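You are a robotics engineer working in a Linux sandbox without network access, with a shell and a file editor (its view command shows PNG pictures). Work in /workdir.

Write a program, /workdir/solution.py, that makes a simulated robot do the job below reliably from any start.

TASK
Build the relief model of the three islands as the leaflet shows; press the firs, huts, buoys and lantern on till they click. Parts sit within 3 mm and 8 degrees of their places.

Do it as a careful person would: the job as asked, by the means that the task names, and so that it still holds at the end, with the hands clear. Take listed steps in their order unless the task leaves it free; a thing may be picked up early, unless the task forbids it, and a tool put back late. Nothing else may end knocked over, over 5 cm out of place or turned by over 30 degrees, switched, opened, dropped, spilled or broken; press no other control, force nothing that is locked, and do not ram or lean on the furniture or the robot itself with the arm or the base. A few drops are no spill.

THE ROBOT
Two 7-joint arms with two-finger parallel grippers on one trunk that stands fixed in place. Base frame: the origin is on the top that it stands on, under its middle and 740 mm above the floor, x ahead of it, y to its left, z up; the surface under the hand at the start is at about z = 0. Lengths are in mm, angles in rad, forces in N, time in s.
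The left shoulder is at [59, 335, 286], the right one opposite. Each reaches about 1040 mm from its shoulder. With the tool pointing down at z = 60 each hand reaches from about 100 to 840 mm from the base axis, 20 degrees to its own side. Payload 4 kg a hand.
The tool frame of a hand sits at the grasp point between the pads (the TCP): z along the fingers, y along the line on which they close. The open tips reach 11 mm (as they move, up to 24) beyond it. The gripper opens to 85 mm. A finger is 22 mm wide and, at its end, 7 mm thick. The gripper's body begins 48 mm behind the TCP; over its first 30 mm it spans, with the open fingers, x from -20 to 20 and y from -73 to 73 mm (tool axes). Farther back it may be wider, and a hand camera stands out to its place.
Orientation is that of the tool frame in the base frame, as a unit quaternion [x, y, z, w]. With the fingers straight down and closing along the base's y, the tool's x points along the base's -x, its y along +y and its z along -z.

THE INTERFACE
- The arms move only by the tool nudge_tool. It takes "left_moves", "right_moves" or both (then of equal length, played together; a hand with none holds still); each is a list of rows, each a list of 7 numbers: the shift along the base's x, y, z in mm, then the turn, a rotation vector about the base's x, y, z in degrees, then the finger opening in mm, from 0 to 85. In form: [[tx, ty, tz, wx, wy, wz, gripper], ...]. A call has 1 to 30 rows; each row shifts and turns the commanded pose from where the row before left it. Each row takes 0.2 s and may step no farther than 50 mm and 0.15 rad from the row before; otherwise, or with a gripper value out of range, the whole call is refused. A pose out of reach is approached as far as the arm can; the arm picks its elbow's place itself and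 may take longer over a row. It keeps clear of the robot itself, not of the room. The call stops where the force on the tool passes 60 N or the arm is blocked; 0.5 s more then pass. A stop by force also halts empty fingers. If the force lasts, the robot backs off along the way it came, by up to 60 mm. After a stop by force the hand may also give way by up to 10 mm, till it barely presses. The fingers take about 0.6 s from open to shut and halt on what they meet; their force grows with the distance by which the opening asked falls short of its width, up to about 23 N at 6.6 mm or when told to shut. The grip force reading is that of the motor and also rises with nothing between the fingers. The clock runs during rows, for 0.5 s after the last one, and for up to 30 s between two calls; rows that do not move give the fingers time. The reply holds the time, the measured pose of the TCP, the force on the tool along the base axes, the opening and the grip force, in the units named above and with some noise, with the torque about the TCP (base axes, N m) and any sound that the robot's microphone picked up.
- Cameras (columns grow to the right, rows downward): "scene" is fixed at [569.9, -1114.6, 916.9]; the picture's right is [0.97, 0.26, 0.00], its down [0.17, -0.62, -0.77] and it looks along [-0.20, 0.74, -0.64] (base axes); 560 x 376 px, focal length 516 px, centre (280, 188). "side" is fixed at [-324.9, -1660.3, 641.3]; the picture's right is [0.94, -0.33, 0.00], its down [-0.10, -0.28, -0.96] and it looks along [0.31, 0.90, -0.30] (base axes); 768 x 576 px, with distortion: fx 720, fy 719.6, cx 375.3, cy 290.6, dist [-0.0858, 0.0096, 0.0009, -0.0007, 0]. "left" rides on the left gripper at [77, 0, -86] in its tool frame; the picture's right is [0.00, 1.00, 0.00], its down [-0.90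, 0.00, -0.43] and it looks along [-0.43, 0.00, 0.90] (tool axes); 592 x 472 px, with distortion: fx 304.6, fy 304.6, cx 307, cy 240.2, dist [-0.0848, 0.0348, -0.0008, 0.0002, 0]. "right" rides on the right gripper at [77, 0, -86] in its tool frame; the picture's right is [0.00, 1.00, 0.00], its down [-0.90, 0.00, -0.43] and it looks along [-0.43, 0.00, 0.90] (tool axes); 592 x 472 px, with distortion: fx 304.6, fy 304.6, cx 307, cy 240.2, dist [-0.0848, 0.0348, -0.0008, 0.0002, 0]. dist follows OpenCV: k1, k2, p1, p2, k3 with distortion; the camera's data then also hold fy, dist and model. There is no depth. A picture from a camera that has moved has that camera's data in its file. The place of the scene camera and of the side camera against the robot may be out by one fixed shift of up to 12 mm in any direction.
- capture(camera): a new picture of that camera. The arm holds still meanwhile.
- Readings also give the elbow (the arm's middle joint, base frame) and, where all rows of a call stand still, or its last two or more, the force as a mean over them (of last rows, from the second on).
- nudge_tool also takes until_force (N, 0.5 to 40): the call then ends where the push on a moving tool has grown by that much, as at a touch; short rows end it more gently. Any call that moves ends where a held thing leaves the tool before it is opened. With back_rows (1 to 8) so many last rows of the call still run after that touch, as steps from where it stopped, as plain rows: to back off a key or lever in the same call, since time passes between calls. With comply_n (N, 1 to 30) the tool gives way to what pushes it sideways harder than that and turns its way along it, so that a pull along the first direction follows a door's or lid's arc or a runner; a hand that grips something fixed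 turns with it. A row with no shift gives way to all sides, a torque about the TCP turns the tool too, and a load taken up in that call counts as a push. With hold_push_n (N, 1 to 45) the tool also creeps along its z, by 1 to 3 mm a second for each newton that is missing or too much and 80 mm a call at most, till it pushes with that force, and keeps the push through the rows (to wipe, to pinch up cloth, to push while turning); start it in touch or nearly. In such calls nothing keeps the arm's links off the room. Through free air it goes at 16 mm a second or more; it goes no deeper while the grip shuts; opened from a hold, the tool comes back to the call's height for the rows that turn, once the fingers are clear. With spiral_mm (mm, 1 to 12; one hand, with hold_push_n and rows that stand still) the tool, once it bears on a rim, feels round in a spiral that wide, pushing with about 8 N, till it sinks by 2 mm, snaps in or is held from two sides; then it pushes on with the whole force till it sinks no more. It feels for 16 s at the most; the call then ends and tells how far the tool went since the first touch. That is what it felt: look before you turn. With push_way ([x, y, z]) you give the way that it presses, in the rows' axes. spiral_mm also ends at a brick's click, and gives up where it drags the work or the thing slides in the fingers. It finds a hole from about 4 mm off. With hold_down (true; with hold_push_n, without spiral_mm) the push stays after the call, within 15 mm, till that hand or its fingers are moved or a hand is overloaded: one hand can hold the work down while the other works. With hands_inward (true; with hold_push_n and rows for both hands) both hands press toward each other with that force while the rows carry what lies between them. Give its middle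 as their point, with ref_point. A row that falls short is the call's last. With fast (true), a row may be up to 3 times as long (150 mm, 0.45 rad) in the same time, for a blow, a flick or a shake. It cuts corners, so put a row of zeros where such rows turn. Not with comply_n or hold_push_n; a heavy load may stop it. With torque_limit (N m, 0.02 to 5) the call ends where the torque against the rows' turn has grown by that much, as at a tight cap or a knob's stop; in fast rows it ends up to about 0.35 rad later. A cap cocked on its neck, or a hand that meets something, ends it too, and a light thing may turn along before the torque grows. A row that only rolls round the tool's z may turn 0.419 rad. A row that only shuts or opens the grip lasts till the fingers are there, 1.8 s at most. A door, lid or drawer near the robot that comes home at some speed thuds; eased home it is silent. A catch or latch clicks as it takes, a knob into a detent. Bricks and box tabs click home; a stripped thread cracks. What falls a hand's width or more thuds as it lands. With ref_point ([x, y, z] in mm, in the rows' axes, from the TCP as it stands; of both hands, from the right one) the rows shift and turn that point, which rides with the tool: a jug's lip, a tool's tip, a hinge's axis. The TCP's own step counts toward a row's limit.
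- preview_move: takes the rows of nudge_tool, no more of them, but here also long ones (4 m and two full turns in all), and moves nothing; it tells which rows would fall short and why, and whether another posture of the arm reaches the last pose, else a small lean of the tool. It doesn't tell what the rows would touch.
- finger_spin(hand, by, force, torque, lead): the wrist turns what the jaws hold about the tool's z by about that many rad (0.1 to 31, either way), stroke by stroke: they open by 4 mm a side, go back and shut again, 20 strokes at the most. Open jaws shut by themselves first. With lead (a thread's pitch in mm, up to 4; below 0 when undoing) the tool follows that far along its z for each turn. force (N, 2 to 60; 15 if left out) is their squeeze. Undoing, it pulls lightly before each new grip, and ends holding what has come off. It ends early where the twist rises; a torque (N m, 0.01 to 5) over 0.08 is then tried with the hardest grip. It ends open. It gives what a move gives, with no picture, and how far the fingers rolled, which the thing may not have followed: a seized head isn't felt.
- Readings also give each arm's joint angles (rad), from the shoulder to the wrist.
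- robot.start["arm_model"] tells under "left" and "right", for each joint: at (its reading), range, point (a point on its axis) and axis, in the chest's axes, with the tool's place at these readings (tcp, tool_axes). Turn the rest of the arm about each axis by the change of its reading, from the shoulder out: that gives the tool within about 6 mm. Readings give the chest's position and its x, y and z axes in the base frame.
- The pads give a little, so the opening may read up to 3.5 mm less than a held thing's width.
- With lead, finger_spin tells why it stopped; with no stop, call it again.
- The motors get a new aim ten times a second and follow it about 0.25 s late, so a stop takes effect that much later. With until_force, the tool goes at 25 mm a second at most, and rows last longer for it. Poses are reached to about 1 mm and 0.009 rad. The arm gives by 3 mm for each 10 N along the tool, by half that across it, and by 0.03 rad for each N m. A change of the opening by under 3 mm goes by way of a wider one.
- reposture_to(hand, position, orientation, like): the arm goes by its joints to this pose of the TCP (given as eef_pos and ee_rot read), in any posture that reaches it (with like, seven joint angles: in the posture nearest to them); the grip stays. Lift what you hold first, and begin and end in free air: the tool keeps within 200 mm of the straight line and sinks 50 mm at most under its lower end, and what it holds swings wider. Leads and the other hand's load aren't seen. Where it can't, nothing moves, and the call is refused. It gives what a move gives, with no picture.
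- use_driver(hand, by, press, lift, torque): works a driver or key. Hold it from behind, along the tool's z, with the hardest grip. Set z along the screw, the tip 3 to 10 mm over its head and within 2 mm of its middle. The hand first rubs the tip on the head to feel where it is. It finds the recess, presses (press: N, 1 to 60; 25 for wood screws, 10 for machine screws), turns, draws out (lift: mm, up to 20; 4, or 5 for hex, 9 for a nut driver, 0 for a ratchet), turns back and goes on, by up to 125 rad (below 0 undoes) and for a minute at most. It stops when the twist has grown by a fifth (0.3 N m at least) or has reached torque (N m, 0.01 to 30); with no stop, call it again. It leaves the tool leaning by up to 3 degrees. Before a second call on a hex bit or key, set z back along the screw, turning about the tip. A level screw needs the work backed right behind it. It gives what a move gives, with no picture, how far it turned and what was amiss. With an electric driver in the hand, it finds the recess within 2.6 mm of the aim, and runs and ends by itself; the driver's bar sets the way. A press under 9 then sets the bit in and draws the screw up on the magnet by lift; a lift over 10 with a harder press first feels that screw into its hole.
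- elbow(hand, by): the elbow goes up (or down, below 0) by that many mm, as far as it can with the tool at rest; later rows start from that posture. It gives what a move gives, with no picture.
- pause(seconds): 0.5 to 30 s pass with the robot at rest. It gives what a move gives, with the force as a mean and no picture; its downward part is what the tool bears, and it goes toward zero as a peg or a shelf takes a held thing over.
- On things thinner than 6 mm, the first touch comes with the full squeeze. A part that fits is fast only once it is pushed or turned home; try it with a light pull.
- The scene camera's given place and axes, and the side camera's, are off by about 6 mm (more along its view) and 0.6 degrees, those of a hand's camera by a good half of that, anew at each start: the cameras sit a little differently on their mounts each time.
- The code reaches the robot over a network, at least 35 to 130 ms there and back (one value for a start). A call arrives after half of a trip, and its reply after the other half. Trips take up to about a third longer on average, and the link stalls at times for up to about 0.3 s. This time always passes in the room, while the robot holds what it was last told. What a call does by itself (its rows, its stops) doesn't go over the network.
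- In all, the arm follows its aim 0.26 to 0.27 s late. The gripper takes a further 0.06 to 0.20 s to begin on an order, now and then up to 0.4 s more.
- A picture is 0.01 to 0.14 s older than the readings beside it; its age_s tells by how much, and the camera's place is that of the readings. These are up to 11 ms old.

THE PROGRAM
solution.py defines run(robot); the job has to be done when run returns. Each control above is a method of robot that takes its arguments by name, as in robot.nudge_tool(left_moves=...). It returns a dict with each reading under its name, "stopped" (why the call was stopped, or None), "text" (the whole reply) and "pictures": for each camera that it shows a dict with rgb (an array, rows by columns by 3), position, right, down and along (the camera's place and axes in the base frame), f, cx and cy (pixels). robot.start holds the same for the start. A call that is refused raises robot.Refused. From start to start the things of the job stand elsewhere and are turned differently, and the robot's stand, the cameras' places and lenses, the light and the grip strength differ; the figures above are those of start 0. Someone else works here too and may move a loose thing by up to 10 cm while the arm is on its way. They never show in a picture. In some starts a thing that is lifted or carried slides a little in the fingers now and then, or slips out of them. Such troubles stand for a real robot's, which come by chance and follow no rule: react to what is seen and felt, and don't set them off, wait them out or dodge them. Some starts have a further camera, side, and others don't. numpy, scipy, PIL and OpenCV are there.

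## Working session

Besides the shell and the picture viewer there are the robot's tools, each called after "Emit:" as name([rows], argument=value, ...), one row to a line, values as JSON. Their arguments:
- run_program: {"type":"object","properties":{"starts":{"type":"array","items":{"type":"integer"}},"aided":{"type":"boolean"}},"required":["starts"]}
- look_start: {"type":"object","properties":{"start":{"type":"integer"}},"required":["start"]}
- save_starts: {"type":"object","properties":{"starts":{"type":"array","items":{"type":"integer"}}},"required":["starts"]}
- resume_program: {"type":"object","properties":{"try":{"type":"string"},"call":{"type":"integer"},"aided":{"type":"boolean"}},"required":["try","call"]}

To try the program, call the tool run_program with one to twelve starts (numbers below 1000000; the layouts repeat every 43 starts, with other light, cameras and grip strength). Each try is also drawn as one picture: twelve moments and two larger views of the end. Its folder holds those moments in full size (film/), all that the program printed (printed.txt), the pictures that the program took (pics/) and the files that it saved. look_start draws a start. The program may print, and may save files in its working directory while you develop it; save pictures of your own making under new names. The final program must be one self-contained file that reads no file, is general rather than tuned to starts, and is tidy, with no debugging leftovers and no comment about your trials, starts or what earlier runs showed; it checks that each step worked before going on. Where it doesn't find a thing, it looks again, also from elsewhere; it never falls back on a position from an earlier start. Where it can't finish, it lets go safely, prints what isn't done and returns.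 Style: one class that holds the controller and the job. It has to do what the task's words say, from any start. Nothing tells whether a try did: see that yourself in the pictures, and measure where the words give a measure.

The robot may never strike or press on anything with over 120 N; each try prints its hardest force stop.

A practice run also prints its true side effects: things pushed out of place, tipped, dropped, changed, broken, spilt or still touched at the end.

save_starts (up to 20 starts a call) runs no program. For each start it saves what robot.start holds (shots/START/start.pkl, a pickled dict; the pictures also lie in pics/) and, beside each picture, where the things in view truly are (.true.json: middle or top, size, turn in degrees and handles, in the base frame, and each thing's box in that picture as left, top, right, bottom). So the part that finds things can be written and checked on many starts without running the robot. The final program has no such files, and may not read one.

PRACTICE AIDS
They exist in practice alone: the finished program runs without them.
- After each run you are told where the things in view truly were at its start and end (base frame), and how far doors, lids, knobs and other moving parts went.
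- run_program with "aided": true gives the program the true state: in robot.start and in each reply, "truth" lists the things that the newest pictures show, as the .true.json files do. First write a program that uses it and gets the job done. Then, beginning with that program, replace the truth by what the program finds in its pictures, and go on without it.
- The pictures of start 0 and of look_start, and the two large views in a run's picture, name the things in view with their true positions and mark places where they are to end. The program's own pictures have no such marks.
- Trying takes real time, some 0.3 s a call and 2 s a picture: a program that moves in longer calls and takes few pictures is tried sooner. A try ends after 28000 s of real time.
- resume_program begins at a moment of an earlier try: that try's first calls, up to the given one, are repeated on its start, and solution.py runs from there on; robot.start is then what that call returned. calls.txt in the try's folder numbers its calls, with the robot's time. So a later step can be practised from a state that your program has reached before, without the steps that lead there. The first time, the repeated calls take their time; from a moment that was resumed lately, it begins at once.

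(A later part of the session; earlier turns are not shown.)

```bash
cd /workdir; grep -A12 -m1 "STEP fir" runs/013_start1/trace.txt; grep -A14 "STEP yellow" runs/013_start1/trace.txt;  grep -B3 -A9 "STEP tower" runs/013_start2/trace.txt | tail -9; grep -A22 "STEP lantern" runs/013_start2/trace.txt; grep -h -B2 "SLID" runs/013_start*/trace.txt | head -40
```

```text
    STEP fir 463.70 219
    plan right True 1.89 [ 0.   0.  26.3] 0.00 [ 531.  -409.1] 0.74
    pick [-0.5 -0.6  0.6] 0.30
    grip 0.68 [0.  0.4 0. ] [ 0.  0. -0.]
    grip 0.89 [ 2.2  0.1 -4.3] [ 0.7 -2.4  0.4]
    SLID
    board [ 0.5 -0.3] -0.01
Setback: the fir cannot be put on with this grip. 478.4 None
    plan right True 1.79 [ 0.   0.  26.3] 0.00 [ 402.3 -243.6] 0.70
    pick [ 0.6 -0.3  0.8] -0.20
    grip 0.61 [0.  0.4 0. ] [ 0.  0. -0.]
    grip 0.88 [ 2.2  0.  -3.6] [ 0.8 -1.5  0.7]
    SLID
    STEP yellow buoy 746.90 361
    plan left True 3.09 [ 0.   0.  26.5] 0.00 [388.8 371.3] 0.75
    pick [1.2 0.2 0.2] -0.20
    grip 0.60 [-1.   0.1  0. ] [ 0.  0. -0.]
    grip 0.78 [ 1.9  0.3 -3.6] [-0.1  0.2 -0.2]
    SLID
    board [-3.7  0.4] -0.02
Setback: the yellow buoy cannot be put on with this grip. 771.8 None
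    plan left True 2.72 [ 0.   0.  26.5] 0.00 [178.8 -51.3] 0.69
    pick [ 0.2  0.2 -0.3] 0.00
    grip 0.60 [-0.9  0.  -0. ] [ 0.  0. -0.]
    grip 0.81 [ 2.   0.3 -4. ] [-0.1 -0.4 -0.2]
    SLID
    board [0.  0.1] -0.00
Setback: the yellow buoy cannot be put on with this grip. 798.4 None
    plan right True 0.24 [ 0.   0.  26.1] 0.00 [ 391.5 -392.5] 0.69
    pick [ 0.3  0.3 -0.5] -0.40
    grip 0.66 [-1.1  0.6  0. ] [ 0.  0. -0.]
    grip 0.86 [-0.3  0.3 -0.7] [ 1.   0.7 -1.2]
    board [-0.9  0.3] -0.04
    low 0.09 [ 0.4 -0.3] [-0.2 -0.5  1.4] 
    seen 0.76 1.00 [-0.3 -0.   0.1]
    STEP lantern 488.10 206
    plan right True 1.07 [ 0.   0.  26.4] 0.00 [416.  153.6] 0.84
    STEP lantern 488.10 206
    plan right True 1.07 [ 0.   0.  26.4] 0.00 [416.  153.6] 0.84
    pick [ 0.2 -0.1  0.2] 0.60
    grip 0.72 [-0.7  0.2 -0. ] [-0. -0. -0.]
    grip 0.76 [ 0.6  0.4 -1.7] [-0.3  0.9  0.1]
    board [-0.  0.] -0.01
    low 0.29 [-0.3 -0.5] [ 0.8 -0.5  1. ] heard: snap
    seen 0.92 1.00 [0.1 0.1 1.8]
    STEP fir 511.90 220
    plan right True 1.80 [ 0.   0.  26.3] 0.00 [ 407.5 -624. ] 0.77
    pick [ 0.2  0.2 -0. ] 0.10
    grip 0.66 [ 0.   0.3 -0. ] [ 0. -0.  0.]
    grip 0.90 [ 1.3  0.3 -2.7] [ 1.1 -1.6  1.1]
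    SLID
    board [ 0.2 -0.7] -0.05
Setback: the fir cannot be put on with this grip. 527.5 None
    plan right True 1.77 [ 0.   0.  26.3] 0.00 [ 382.2 -524.6] 0.74
    pick [0.2 0.4 0.8] -0.60
    grip 0.72 [-0.9  0.3 -0. ] [ 0. -0. -0.]
    grip 0.86 [ 0.2  0.3 -2.2] [ 0.7 -1.3  0.3]
    SLID
    board [0.1 0.1] 0.06
    grip 0.80 [ 0. -0.  0.] [0. 0. 0.]
    grip 0.62 [-0.1  0.  -0. ] [ 0.2 -0.  -0.8]
    grip 0.89 [ 1.2  0.3 -1.6] [-0.7  0.9 -0.5]
    SLID
--
    grip 0.73 [-0.7  0.   0. ] [ 0.  -0.   0.9]
    grip 0.90 [ 0.4 -0.  -1.6] [0.2 0.4 0.7]
    SLID
--
    grip 0.71 [-0.8 -0.1 -0. ] [-0.   0.   0.5]
    grip 0.87 [ 0.4 -0.2 -1.7] [0.3 0.7 0.3]
    SLID
--
    grip 0.77 [-0.3  0.1  0. ] [-0. -0. -0.]
    grip 0.88 [ 1.5  0.2 -3.3] [-1.3 -1.  -1.1]
    SLID
--
    grip 0.70 [ 0.1 -0.1 -0. ] [ 0.  0. -0.]
    grip 0.88 [ 2.  -0.  -3.5] [ 0.8 -1.6  0.5]
    SLID
--
    grip 0.71 [ 0.1  0.1 -0. ] [0. 0. 0.]
    grip 0.84 [ 1.5  0.1 -2.6] [-0.7 -1.  -0.6]
    SLID
--
    grip 0.73 [-0.1  0.1 -0. ] [-0. -0. -0.]
    grip 0.87 [ 1.9  0.1 -3.7] [-1.3 -1.2 -1. ]
    SLID
--
    grip 0.79 [0.  0.2 0. ] [-0. -0. -0.]
    grip 0.88 [ 1.6  0.3 -2.9] [-1.  -1.  -0.7]
    SLID
--
    grip 0.68 [0.1 0.2 0. ] [ 0.  0. -0.]
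    grip 0.86 [ 1.6  0.1 -2.8] [-0.3 -1.3 -0.9]
    SLID
--
    grip 0.75 [-0.2 -0.   0. ] [ 0.  0. -0.]
    grip 0.92 [ 1.3 -0.1 -1.7] [0.2 1.  0.4]
    SLID
--
```

```bash
cd /workdir; ls; wc -l src/*; cat build.sh; cat solution.py; ls runs | tail -20
```

```text
build.sh
dev
pics
runs
shots
solution.py
src
start0
view
   78 src/a_head.py
  210 src/b_kit.py
  224 src/c_vision.py
  155 src/d_find.py
  174 src/e_arm.py
  109 src/f_plan.py
  679 src/g_builder.py
   52 src/outlines.txt
 1681 total
#!/bin/bash
cd /workdir/src
python3 - <<'P'
import glob
s=''.join(open(f).read() for f in sorted(glob.glob('?_*.py')))
s=s.replace('#OUTLINES\n',open('outlines.txt').read())
open('/workdir/dev/sol.py','w').write(s)
P
import sys,time,pickle,builtins
sys.path.insert(0,'/workdir/dev')
import sol
from rec import Rec
def run(robot):
    r=Rec(robot); t=time.time()
    def both(*a,**k):
        builtins.print(*a,**k)
        if 'file' not in k: builtins.print(*a,file=r.trace)
    sol.print=both
    sol.run(r)
    print('real',round(time.time()-t))
004_start0
005_start0
006_start0
007_start0
008_start0
009_start0
009_start1
010_start0
011_start0
012_start0
013_start0
013_start1
013_start2
013_start3
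```

```bash
cd /workdir; cat src/a_head.py src/b_kit.py src/c_vision.py; head -c 600 src/outlines.txt
```

```text
"""Builds the relief model of the three islands, step by step as the leaflet shows.

Lengths are in mm and poses are 4 x 4 matrices. The functions at the top describe the kit, match
it to pictures and model the arms; the class ReliefBuilder controls the robot and does the job.
"""
from functools import lru_cache
from types import SimpleNamespace as Record

import cv2
import numpy as np
from scipy import ndimage
from scipy.spatial import ConvexHull, cKDTree
from scipy.spatial.transform import Rotation

UP = np.array([0.0, 0.0, 1.0])


# ---------------------------------------------------------------- poses

def frame(at=(0, 0, 0), yaw=0.0, turn=None):
    """The pose at a point, turned by yaw degrees about z or by the matrix turn."""
    pose = np.eye(4)
    pose[:3, :3] = spin((0, 0, np.radians(yaw))) if turn is None else turn
    pose[:3, 3] = at
    return pose


def spin(vector):
    return Rotation.from_rotvec(vector).as_matrix()


def spin_vector(turn):
    return Rotation.from_matrix(turn).as_rotvec()


def apply(pose, points):
    return np.asarray(points, float) @ pose[:3, :3].T + pose[:3, 3]


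def inverse(pose):
    return frame(-pose[:3, :3].T @ pose[:3, 3], turn=pose[:3, :3].T)


def twist(step):
    """The pose made of a shift (mm) and a rotation vector (degrees)."""
    return frame(step[:3], turn=spin(np.radians(step[3:])))


def shifted(pose, by):
    return frame(pose[:3, 3] + by, turn=pose[:3, :3])


def distance(pose, other):
    return np.linalg.norm(pose[:3, 3] - other[:3, 3])


def angle_between(pose, other):
    return np.degrees(np.linalg.norm(spin_vector(pose[:3, :3] @ other[:3, :3].T)))


def tilt_of(pose):
    """The angle in degrees between the pose's z and the vertical."""
    return np.degrees(np.arccos(np.clip(pose[2, 2], -1, 1)))


def heading_of(pose):
    return np.degrees(np.arctan2(pose[1, 0], pose[0, 0]))


def unit(vectors):
    return vectors / np.maximum(np.linalg.norm(vectors, axis=-1, keepdims=True), 1e-9)


def lattice(xs, ys, z):
    """Points at height z, in rows of equal y."""
    x, y = np.meshgrid(xs, ys)
    return np.stack([x, y, np.full(x.shape, float(z))], -1)


# ---------------------------------------------------------------- the kit

# Red, green and blue, in a picture that is balanced on the colour of the table.
COLOURS = {
    'any': (0, 0, 0), 'table': (200, 152, 95), 'sea': (112, 160, 170), 'shoal': (136, 175, 179),
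    'surf': (175, 200, 193), 'beach': (230, 208, 165), 'rim': (25, 35, 38),
    'sand': (238, 213, 148), 'meadow': (162, 171, 66), 'forest': (80, 114, 55),
    'hilltop': (152, 103, 64), 'rock': (162, 144, 121), 'fir': (52, 72, 37), 'red': (160, 48, 28),
    'yellow': (200, 155, 40), 'white': (225, 203, 170), 'wood': (215, 165, 108),
    'thatch': (180, 128, 53), 'slate': (80, 71, 61), 'orange': (205, 116, 48),
    'purple': (118, 80, 114),
}
INK = {name: number for number, name in enumerate(COLOURS)}
PALETTE = np.array(list(COLOURS.values()), np.float32)
WARM_SHADE = np.array([0.13, -0.03, -0.2], np.float32)

BOARD_SIZE = (280.0, 190.0)
BOARD_TOP = 18.0
LAYER_HEIGHT = 11.0
# Islands, buoys and boats on the board: x, y and heading of each; then x and height of its pegs.
SITES = {
    'long': ((-54.76, 44.23, 9.95), ((-18, 53), (18, 53), (64, 31))),
    'round': ((87.25, -13.29, 62.0), ((-12.5, 31), (12.5, 86))),
    'oval': ((-67.15, -50.02, -8.05), ((-20, 31), (20, 31))),
    'yellow buoy': ((117.95, -74.0, 0.0), ((0, 9),)),
    'red buoy': ((36.0, -17.9, 0.0), ((0, 9),)),
    'purple boat': ((101.03, 69.84, 172.0), ((-13, 11), (13, 11))),
    'orange boat': ((25.9, -66.21, 12.0), ((-13, 11), (13, 11))),
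}
# The leaflet's order: the part, its site, its x on the site and the number of layers under it.
STEPS = (
    ('long sand', 'long', 0, 0), ('oval sand', 'oval', 0, 0), ('round sand', 'round', 0, 0),
    ('long meadow', 'long', 0, 1), ('oval meadow', 'oval', 0, 1), ('round meadow', 'round', 0, 1),
    ('round rock', 'round', 0, 2), ('long forest', 'long', 0, 2), ('long hilltop', 'long', 0, 3),
    ('tower', 'round', 12.5, 3), ('lantern', 'round', 12.5, 7),
    ('fir', 'long', 64, 2), ('fir', 'long', 18, 4), ('fir', 'long', -18, 4),
    ('hut', 'oval', 20, 2), ('hut', 'oval', -20, 2),
    ('yellow buoy', 'yellow buoy', 0, 0), ('red buoy', 'red buoy', 0, 0),
    ('purple boat', 'purple boat', 0, 0), ('orange boat', 'orange boat', 0, 0),
)
CLICKING = ('lantern', 'fir', 'hut', 'yellow buoy', 'red buoy')
#OUTLINES
HULL = [(26, 0), (19.7, 4.8), (9, 9), (-9, 8.8), (-20, 7.2), (-20, -7.2), (-9, -8.8), (9, -9),
        (19.7, -4.8)]
# Turned parts: radius and height of each ring from the foot up, with the colour above that ring.
PROFILES = {
    'tower': ((12.8, 0, 'white'), (12, 11, 'red'), (11.2, 22, 'white'), (10.3, 33, 'red'),
              (9.5, 44, 'wood')),
    'lantern': ((9.2, 0, 'slate'), (9.2, 2, 'yellow'), (8.9, 12, 'slate'), (10.1, 12, 'slate'),
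                (10.1, 13, 'slate'), (0.4, 20.7, 'slate')),
    'fir': ((10.3, 0, 'fir'), (10.3, 11, 'fir'), (7.6, 18, 'fir'), (8.3, 18, 'fir'),
            (4.4, 27, 'fir'), (5.1, 27, 'fir'), (0.4, 37.4, 'fir')),
    'hut': ((11.5, 0, 'white'), (11.5, 12, 'thatch'), (13, 12, 'thatch'), (13, 13, 'thatch'),
            (0.4, 26.6, 'thatch')),
    'yellow buoy': ((7.8, 0, 'yellow'), (7.8, 11, 'yellow'), (2.6, 20, 'yellow'),
                    (2.6, 24, 'yellow')),
    'red buoy': ((7.8, 0, 'red'), (7.8, 11, 'red'), (2.6, 20, 'red'), (2.6, 24, 'red')),
}


def circle(radius, x=0.0, corners=20):
    angles = np.arange(corners) * 2 * np.pi / corners
    return np.c_[x + radius * np.cos(angles), radius * np.sin(angles)]


def rectangle(length, width, x=0.0):
    return np.array([(-1, -1), (1, -1), (1, 1), (-1, 1)]) * (length / 2, width / 2) + (x, 0)


def subdivided(outline, spacing):
    """The same closed outline with no side longer than spacing."""
    outline = np.asarray(outline, float)
    return np.vstack([np.linspace(a, b, int(np.linalg.norm(b - a) // spacing) + 1, endpoint=False)
                      for a, b in zip(outline, np.roll(outline, -1, 0))])


def widened(outline, by):
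    outline = np.asarray(outline, float)
    sides = unit(np.roll(outline, -1, 0) - outline)
    along = unit(sides + np.roll(sides, 1, 0))
    return outline + by * np.c_[along[:, 1], -along[:, 0]] / (along * sides).sum(1)[:, None]


def ring(outline, z):
    return np.c_[outline, np.full(len(outline), float(z))]


def loft(rings, colours):
    """The faces, as (corners, colour, colour around), of a solid made of stacked rings."""
    faces = [(rings[0][::-1], colours[0], None), (rings[-1], colours[-1], None)]
    for low, high, colour in zip(rings, rings[1:], colours):
        faces += [(np.array([low[j - 1], low[j], high[j], high[j - 1]]), colour, None)
                  for j in range(len(low))]
    return faces


def prism(outline, low, high, side, top):
    return loft([ring(outline, low), ring(outline, high)], [side, top])


def holes(xs, radius, z, around, downward=False):
    return [(ring(circle(radius, x, 12), z)[::-1 if downward else 1], 'any', around) for x in xs]


def make_shape(pieces, spacing=3.0):
    """Turns lists of faces, later lists drawn over earlier ones, into a shape that can be matched.

    Besides the faces it holds samples of their edges, each with the faces on its two sides.
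    """
    faces = [face for piece in pieces for face in piece]
    corners = [face[0] for face in faces]
    normals = unit(np.array([np.cross(c, np.roll(c, -1, 0)).sum(0) for c in corners]))
    sides = {(tuple(a.round(2)), tuple(b.round(2))): number for number, c in enumerate(corners)
             for a, b in zip(c, np.roll(c, -1, 0))}
    samples = []
    for (a, b), face in sides.items():
        other = sides.get((b, a), face)
        inner, outer = faces[face][1], faces[face][2] or faces[other][1]
        sharp = inner != outer or normals[face] @ normals[other] < 0.3
        crease = sharp and (len(corners[face]), face) >= (len(corners[other]), other)
        a, b = np.array(a), np.array(b)
        count = int(np.linalg.norm(b - a) // spacing) + 1
        samples += [(a + (b - a) * (k + 0.5) / count, unit(b - a), face, other, INK[inner],
                     INK[outer], crease) for k in range(count)]
    names = ('points', 'tangents', 'face', 'other', 'inner', 'outer', 'crease')
    vertices = np.vstack(corners)
    return Record(
        vertices=vertices, starts=np.cumsum([0] + [len(c) for c in corners]), normals=normals,
        centres=np.array([c.mean(0) for c in corners]), inks=[INK[face[1]] for face in faces],
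        ranks=np.array([rank for rank, piece in enumerate(pieces) for _ in piece]),
        edges=Record(**dict(zip(names, map(np.array, zip(*samples))))),
        low=vertices.min(0), high=vertices.max(0), middle=(vertices.min(0) + vertices.max(0)) / 2)


def skin(outline, low, high, spacing=4.0):
    """Points on the walls and the top of a prism, as an obstacle."""
    outline = np.asarray(outline, np.float32)
    inside = lattice(*(np.arange(a, b, 2 * spacing) for a, b in
                       zip(outline.min(0), outline.max(0))), high).reshape(-1, 3)
    inside = inside[[cv2.pointPolygonTest(outline, (x, y), False) > 0 for x, y, _ in inside]]
    heights = np.linspace(high, low, int((high - low) // (2 * spacing)) + 2)
    return np.vstack([ring(subdivided(outline, spacing), z) for z in heights] + [inside])


def site_pose(site, x=0.0, z=0.0):
    """The pose on the board of a point of a site, z above the board's top."""
    across, along, heading = SITES[site][0]
    return frame((across, along, BOARD_TOP + z), heading) @ frame((x, 0, 0))


def make_step(kind, site, x, layers):
    """A step: its part's seat on the board, and the height above it where it meets a peg."""
    height = layers * LAYER_HEIGHT
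    top = max(peg for at, peg in SITES[site][1] if kind not in PROFILES or at == x)
    return Record(kind=kind, site=site, seat=site_pose(site, x, height), entry=top - height,
                  clicks=kind in CLICKING, done=False)


def make_part(kind):
    """The shape of a part, with its key colour, its outline and its skin."""
    if kind in PROFILES:
        profile = PROFILES[kind]
        rings = [ring(circle(radius), z) for radius, z, _ in profile]
        pieces = [loft(rings, [colour for _, _, colour in profile]),
                  holes([0], 3.5, 0, profile[0][2], downward=True)]
        if kind == 'tower':
            pieces.append(holes([0], 3.7, profile[-1][1], 'wood'))
        key = {'tower': 'red', 'lantern': 'slate'}.get(kind, profile[-1][2])
        outline, points = circle(max(row[0] for row in profile)), np.vstack(rings)
    elif kind in OUTLINES:
        site, key = kind.split()
        outline = np.array(OUTLINES[kind])
        xs = [x for x, _ in SITES[site][1] if x < outline[:, 0].max()]
        pieces = [prism(outline, 0, LAYER_HEIGHT, key, key),
                  holes(xs, 3.6, LAYER_HEIGHT, key) + holes(xs, 3.6, 0, key, downward=True)]
        points = skin(outline, 0, LAYER_HEIGHT)
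    else:
        key, outline, cabin = kind.split()[0], np.array(HULL, float), rectangle(13, 11)
        pieces = [prism(outline, 0, 12, key, key),
                  holes([-13, 13], 2.5, 12, key) + holes([-13, 13], 2.5, 0, key, downward=True),
                  prism(cabin, 12, 20, 'white', 'white')]
        points = np.vstack([skin(outline, 0, 12), skin(cabin, 12, 20)])
    shape = make_shape(pieces)
    shape.kind, shape.key, shape.turned = kind, key, kind in PROFILES
    shape.outline, shape.skin = outline, points
    return shape


def make_board():
    """The shapes of the printed board and of its pegs."""
    outline = subdivided(rectangle(*BOARD_SIZE), 30)
    pieces = [prism(outline, 0, BOARD_TOP, 'rim', 'sea'), [], []]
    pegs, points = [], []
    for site, (_, site_pegs) in SITES.items():
        place = site_pose(site)
        if site + ' sand' in OUTLINES:
            coast = OUTLINES[site + ' sand']
            pieces[1].append((apply(place, ring(widened(coast, 6.0), 0)), 'surf', 'shoal'))
            pieces[2].append((apply(place, ring(widened(coast, -0.3), 0)), 'beach', 'surf'))
        elif site in PROFILES:
            pieces[2].append((apply(place, ring(circle(8.6), 0)), site.split()[0], 'sea'))
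        for x, height in site_pegs:
            around = apply(place, ring(circle(3.2, x, 6), 0))[:, :2]
            pegs.append(prism(around, BOARD_TOP, BOARD_TOP + height, 'wood', 'wood'))
            points.append(skin(around, BOARD_TOP, BOARD_TOP + height))
    board, pegs = make_shape(pieces, 5.0), make_shape(pegs, 100.0)
    board.skin, pegs.skin = skin(outline, 0, BOARD_TOP, 6.0), np.vstack(points)
    return board, pegs


# ---------------------------------------------------------------- pictures

def table_gain(rgb):
    """The gains that give the table its usual colour, or None where too little of it shows."""
    logs = np.log(np.asarray(rgb, float)[::4, ::4].reshape(-1, 3) + 1)
    hues = logs - logs[:, [1]]
    table = PALETTE[INK['table']]
    centre = np.log(table / table[1])
    for width in (2.0, 1.4, 1.0, 1.0):
        near = (np.abs(hues - centre) < np.array([0.05, 1, 0.09]) * width).all(1)
        near &= logs[:, 0] > 4.5
        if near.mean() < 0.03:
            return None
        centre = np.median(hues[near], 0)
    return table / np.exp(np.percentile(logs[near, 1], 70) + centre)


def make_view(picture, gain):
    """A picture with its colours balanced by the gains, and its camera."""
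    image = (picture['rgb'] * gain).astype(np.float32)
    axes = np.array([picture['right'], picture['down'], picture['along']]).T
    return Record(image=image, hidden=np.zeros(image.shape[:2], np.uint8),
                  pose=frame(picture['position'], turn=Rotation.from_matrix(axes).as_matrix()),
                  focal=np.array([picture['f'], picture.get('fy', picture['f'])]),
                  centre=np.array([picture['cx'], picture['cy']]),
                  lens=np.array(picture.get('dist', np.zeros(5)), float))


def distort(view, x, y):
    k1, k2, p1, p2, k3 = view.lens
    r = x * x + y * y
    gain = 1 + r * (k1 + r * (k2 + r * k3))
    return (x * gain + 2 * p1 * x * y + p2 * (r + 2 * x * x),
            y * gain + p1 * (r + 2 * y * y) + 2 * p2 * x * y)


def project(view, points, camera=None):
    """The pixels of points of the base frame."""
    camera = view.pose if camera is None else camera
    local = (points - camera[:3, 3]) @ camera[:3, :3]
    flat = local[..., :2] / np.maximum(local[..., 2:], 1e-3)
    flat = flat / np.maximum(np.linalg.norm(flat, axis=-1, keepdims=True) / 2, 1)
    return np.stack(distort(view, flat[..., 0], flat[..., 1]), -1) * view.focal + view.centre


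def cast(view, pixels, z):
    """The points at height z that are seen at the pixels; NaN where there is none."""
    seen = (np.asarray(pixels, float) - view.centre) / view.focal
    flat = seen.copy()
    for _ in range(8):
        flat += seen - np.stack(distort(view, flat[..., 0], flat[..., 1]), -1)
    rays = np.insert(flat, 2, 1, axis=-1) @ view.pose[:3, :3].T
    drop = np.where(rays[..., 2:] < -0.05, rays[..., 2:], np.nan)
    return view.pose[:3, 3] + rays * (z - view.pose[2, 3]) / drop


def sample(image, pixels, how=cv2.INTER_LINEAR, beyond=0):
    """The image's values at an array of pixels with rows and columns."""
    return cv2.remap(image, np.asarray(pixels, np.float32), None, how, borderValue=(beyond,) * 4)


def is_hidden(mask, pixels):
    return sample(mask, pixels[None], cv2.INTER_NEAREST, 1)[0] > 0


def mismatch(rgb, colour, darkest=0.15):
    """How far colours are from a colour in any shade, in units of their usual scatter.

    Shade may be neutral, or warm where the light comes off the table.
    """
    shade = (rgb * colour).sum(-1) / np.maximum((colour * colour).sum(-1), 1)
    expected = colour * np.clip(shade, darkest, 1.3)[..., None]
    warmer = expected * WARM_SHADE * np.clip(2.2 * (1 - shade), 0, 1)[..., None]
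    along = ((rgb - expected) * warmer).sum(-1) / np.maximum((warmer * warmer).sum(-1), 1e-3)
    expected = expected + warmer * np.clip(along, 0, 1)[..., None]
    purity = 1 - colour.min(-1) / np.maximum(colour.max(-1), 1)
    scatter = 4 + np.linalg.norm(expected, axis=-1) * (0.02 + 0.05 * purity ** 2)
    return np.linalg.norm(rgb - expected, axis=-1) / scatter


def likeness(rgb, inks):
    return np.where(inks == INK['any'], 1, 1 / (1 + (mismatch(rgb, PALETTE[inks]) / 2) ** 4))


def facing(view, shape, pose):
    eye = apply(inverse(pose), view.pose[:3, 3])
    return ((eye - shape.centres) * shape.normals).sum(1) > 0, eye


def paint(view, shape, pose, canvas):
    """Draws the shape with the numbers of its colours, plus one."""
    front, eye = facing(view, shape, pose)
    pixels = np.round(project(view, apply(pose, shape.vertices)) * 8).astype(np.int32)
    is_cap = np.diff(shape.starts) > 4
    order = np.lexsort((-np.linalg.norm(shape.centres - eye, axis=1), is_cap, shape.ranks))
    for face in order[front[order]]:
        cv2.fillPoly(canvas, [pixels[shape.starts[face]:shape.starts[face + 1]]],
                     shape.inks[face] + 1, shift=3)
    return canvas


def masked(view, things):
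    """The view's mask of hidden pixels, with the given (shape, pose) pairs added."""
    canvas = np.zeros_like(view.hidden)
    for shape, pose in things:
        paint(view, shape, pose, canvas)
    return view.hidden | cv2.dilate(canvas, np.ones((7, 7), np.uint8))


def visible_edges(view, shape, pose, hidden, creases):
    """The edge samples that the camera should see, with their pixels and outward normals."""
    edges = shape.edges
    front, _ = facing(view, shape, pose)
    rim = front[edges.face] & ~front[edges.other]
    crease = front[edges.face] & front[edges.other] & edges.crease
    chosen = np.flatnonzero(rim | (crease & (creases | (edges.inner != edges.outer))))
    points = edges.points[chosen]
    pixels = project(view, apply(pose, points))
    along = unit(project(view, apply(pose, points + 0.1 * edges.tangents[chosen])) - pixels)
    normals = np.c_[-along[:, 1], along[:, 0]]
    drawn = paint(view, shape, pose, np.zeros_like(hidden))
    within, without = (sample(drawn, (pixels + side * normals)[None], cv2.INTER_NEAREST)[0]
                       for side in (-1.3, 1.8))
    inner = edges.inner[chosen]
    outer = np.where(rim[chosen], np.maximum(without.astype(int) - 1, 0), edges.outer[chosen])
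    printed = (edges.face == edges.other)[chosen]
    keep = (within == inner + 1) & np.where(rim[chosen], outer != inner,
                                            printed | (without == outer + 1))
    count = (keep | is_hidden(np.zeros_like(hidden), pixels)).sum()
    keep &= ~is_hidden(hidden, pixels - 2 * normals) & ~is_hidden(hidden, pixels + 2 * normals)
    return Record(points=points[keep], pixels=pixels[keep], normals=normals[keep],
                  inner=inner[keep], outer=outer[keep], drawn=drawn,
                  share=keep.sum() / max(count, 1))


def trace_edges(view, edges, reach):
    """Looks along each edge's normal for the step in colour; adds where it is and how clear."""
    steps = np.arange(-reach - 2.5, reach + 2.6, 0.5)
    rgb = sample(view.image, edges.pixels[:, None] + edges.normals[:, None] * steps[:, None],
                 cv2.INTER_CUBIC)
    change = np.linalg.norm(rgb[:, 4:] - rgb[:, :-4], axis=2)[:, 2:-2]
    light = np.linalg.norm(rgb, axis=2)
    contrast = change / (np.maximum(light[:, 6:-2], light[:, 2:-6]) + 40)
    inner, outer = edges.inner[:, None], edges.outer[:, None]
    own = likeness(rgb, inner)
    beyond = np.where(outer == INK['any'], 1 - 0.5 * own[:, 8:], likeness(rgb[:, 8:], outer))
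    clear = contrast ** 2 / (contrast ** 2 + 0.01) * (0.15 + 0.85 * own[:, :-8] * beyond)
    peak = (change[:, 1:-1] >= change[:, :-2]) & (change[:, 1:-1] >= change[:, 2:])
    clear = clear[:, 1:-1] * peak
    best = np.argmax(clear * np.exp(-0.5 * (steps[5:-5] / reach) ** 2), axis=1)
    rows = np.arange(len(best))
    before, at, after = (change[rows, best + k] for k in range(3))
    fine = 0.25 * (after - before) / np.maximum(2 * at - before - after, 1e-3)
    edges.offsets = steps[5:-5][best] + np.clip(fine, -0.25, 0.25)
    edges.found = edges.pixels + edges.normals * edges.offsets[:, None]
    edges.weights = np.minimum(clear[rows, best] / 0.25, 1)
    return edges


def edge_errors(view, edges, pose, camera=None):
    seen = project(view, apply(pose, edges.points), camera)
    return ((seen - edges.found) * edges.normals).sum(1)


def settle(errors, weights, start, spread, scale):
    """One robust Gauss-Newton step on errors(x) in pixels, with x expected within spread of 0."""
    base = errors(start)
    slope = np.array([(errors(start + 0.01 * axis) - base) / 0.01 for axis in np.eye(len(start))]).T
    step = np.zeros(len(start))
    for width in (3 * scale, 2 * scale, scale, scale):
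        trust = weights / (1 + ((base + slope @ step) / width) ** 2) ** 2 / max(scale, 0.7) ** 2
        step = -np.linalg.solve(slope.T * trust @ slope + np.diag(1 / spread ** 2),
                                slope.T * trust @ base + start / spread ** 2)
    return start + step


def fit(view, shape, pose, spread, reaches=(6, 4, 2.5, 2), hidden=None, axes=np.eye(3)):
    """Moves the shape from the pose onto its edges in the picture and rates the match.

    spread gives the expected errors of the pose along and about the axes, in mm and degrees.
    """
    hidden = view.hidden if hidden is None else hidden
    pivot = frame(apply(pose, shape.middle), turn=axes)
    rest = inverse(pivot) @ pose
    step, spread = np.zeros(6), np.array(spread, float)
    failed = Record(pose=pose, score=0.0, share=0.0)
    for reach in reaches:
        edges = visible_edges(view, shape, pivot @ twist(step) @ rest, hidden, reach < 3)
        if len(edges.points) < 8:
            return failed
        trace_edges(view, edges, reach)
        step = settle(lambda x: edge_errors(view, edges, pivot @ twist(x) @ rest), edges.weights,
                      step, spread, reach / 3)
    pose = pivot @ twist(step) @ rest
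    close = edges.weights / (1 + (edge_errors(view, edges, pose) / 0.9) ** 4)
    core = (cv2.erode(edges.drawn, None) == cv2.dilate(edges.drawn, None)) & (hidden == 0)
    core &= edges.drawn > 1
    if not core.any():
        return failed
    every = 1 + core.sum() // 3000
    fill = likeness(view.image[core][::every], edges.drawn[core][::every] - 1).mean()
    return Record(pose=pose, score=close.mean() * fill, share=edges.share, edges=edges,
                  close=close.mean(), fill=fill)


def solve_mount(sightings, board, mount):
    """Fits the board's pose and the camera's pose on the tool to (view, edges) pairs.

    Returns both poses and the median error, in pixels, of the worst view.
    """
    def poses(x):
        return board @ frame((x[0], x[1], 0), x[2]), mount @ twist(x[3:])

    def errors(x):
        pose, camera = poses(x)
        return [edge_errors(view, edges, pose, view.tool @ camera) for view, edges in sightings]

    weights = np.concatenate([edges.weights for _, edges in sightings])
    x, spread = np.zeros(9), np.array([20, 20, 5, 3, 3, 3, 0.5, 0.5, 0.5])
    for scale in (10, 4, 1.5, 0.7, 0.7):
        x = settle(lambda x: np.concatenate(errors(x)), weights, x, spread, scale)
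    return (*poses(x), max(np.median(np.abs(error)) for error in errors(x)))

OUTLINES = {
    'long sand': [
        (-68.6, -7.6), (-67.6, -11.7), (-64.0, -15.5), (-49.3, -23.0), (-40.5, -25.5),
        (-25.6, -26.9), (8.4, -23.9), (48.2, -27.7), (58.3, -27.3), (64.0, -26.2), (95.1, -14.2),
        (100.1, -11.4), (102.2, -8.5), (102.5, -5.4), (100.3, -0.1), (96.4, 4.6), (87.7, 11.3),
        (79.3, 15.3), (54.9, 20.2), (37.8, 26.0), (26.8, 27.7), (9.9, 27.7), (-1.7, 26.2),
        (-22.5, 21.4), (-47.1, 19.3), (-55.2, 16.8), (-58.2, 15.0), (-60.2, 12.7), (-67.9, -4.1)],
    'long meadow': [
        (-54.3, -7.1), (-53.4, -9.7), (-51.5, -11.9), (-35.7, -20.1), (-30.6
```

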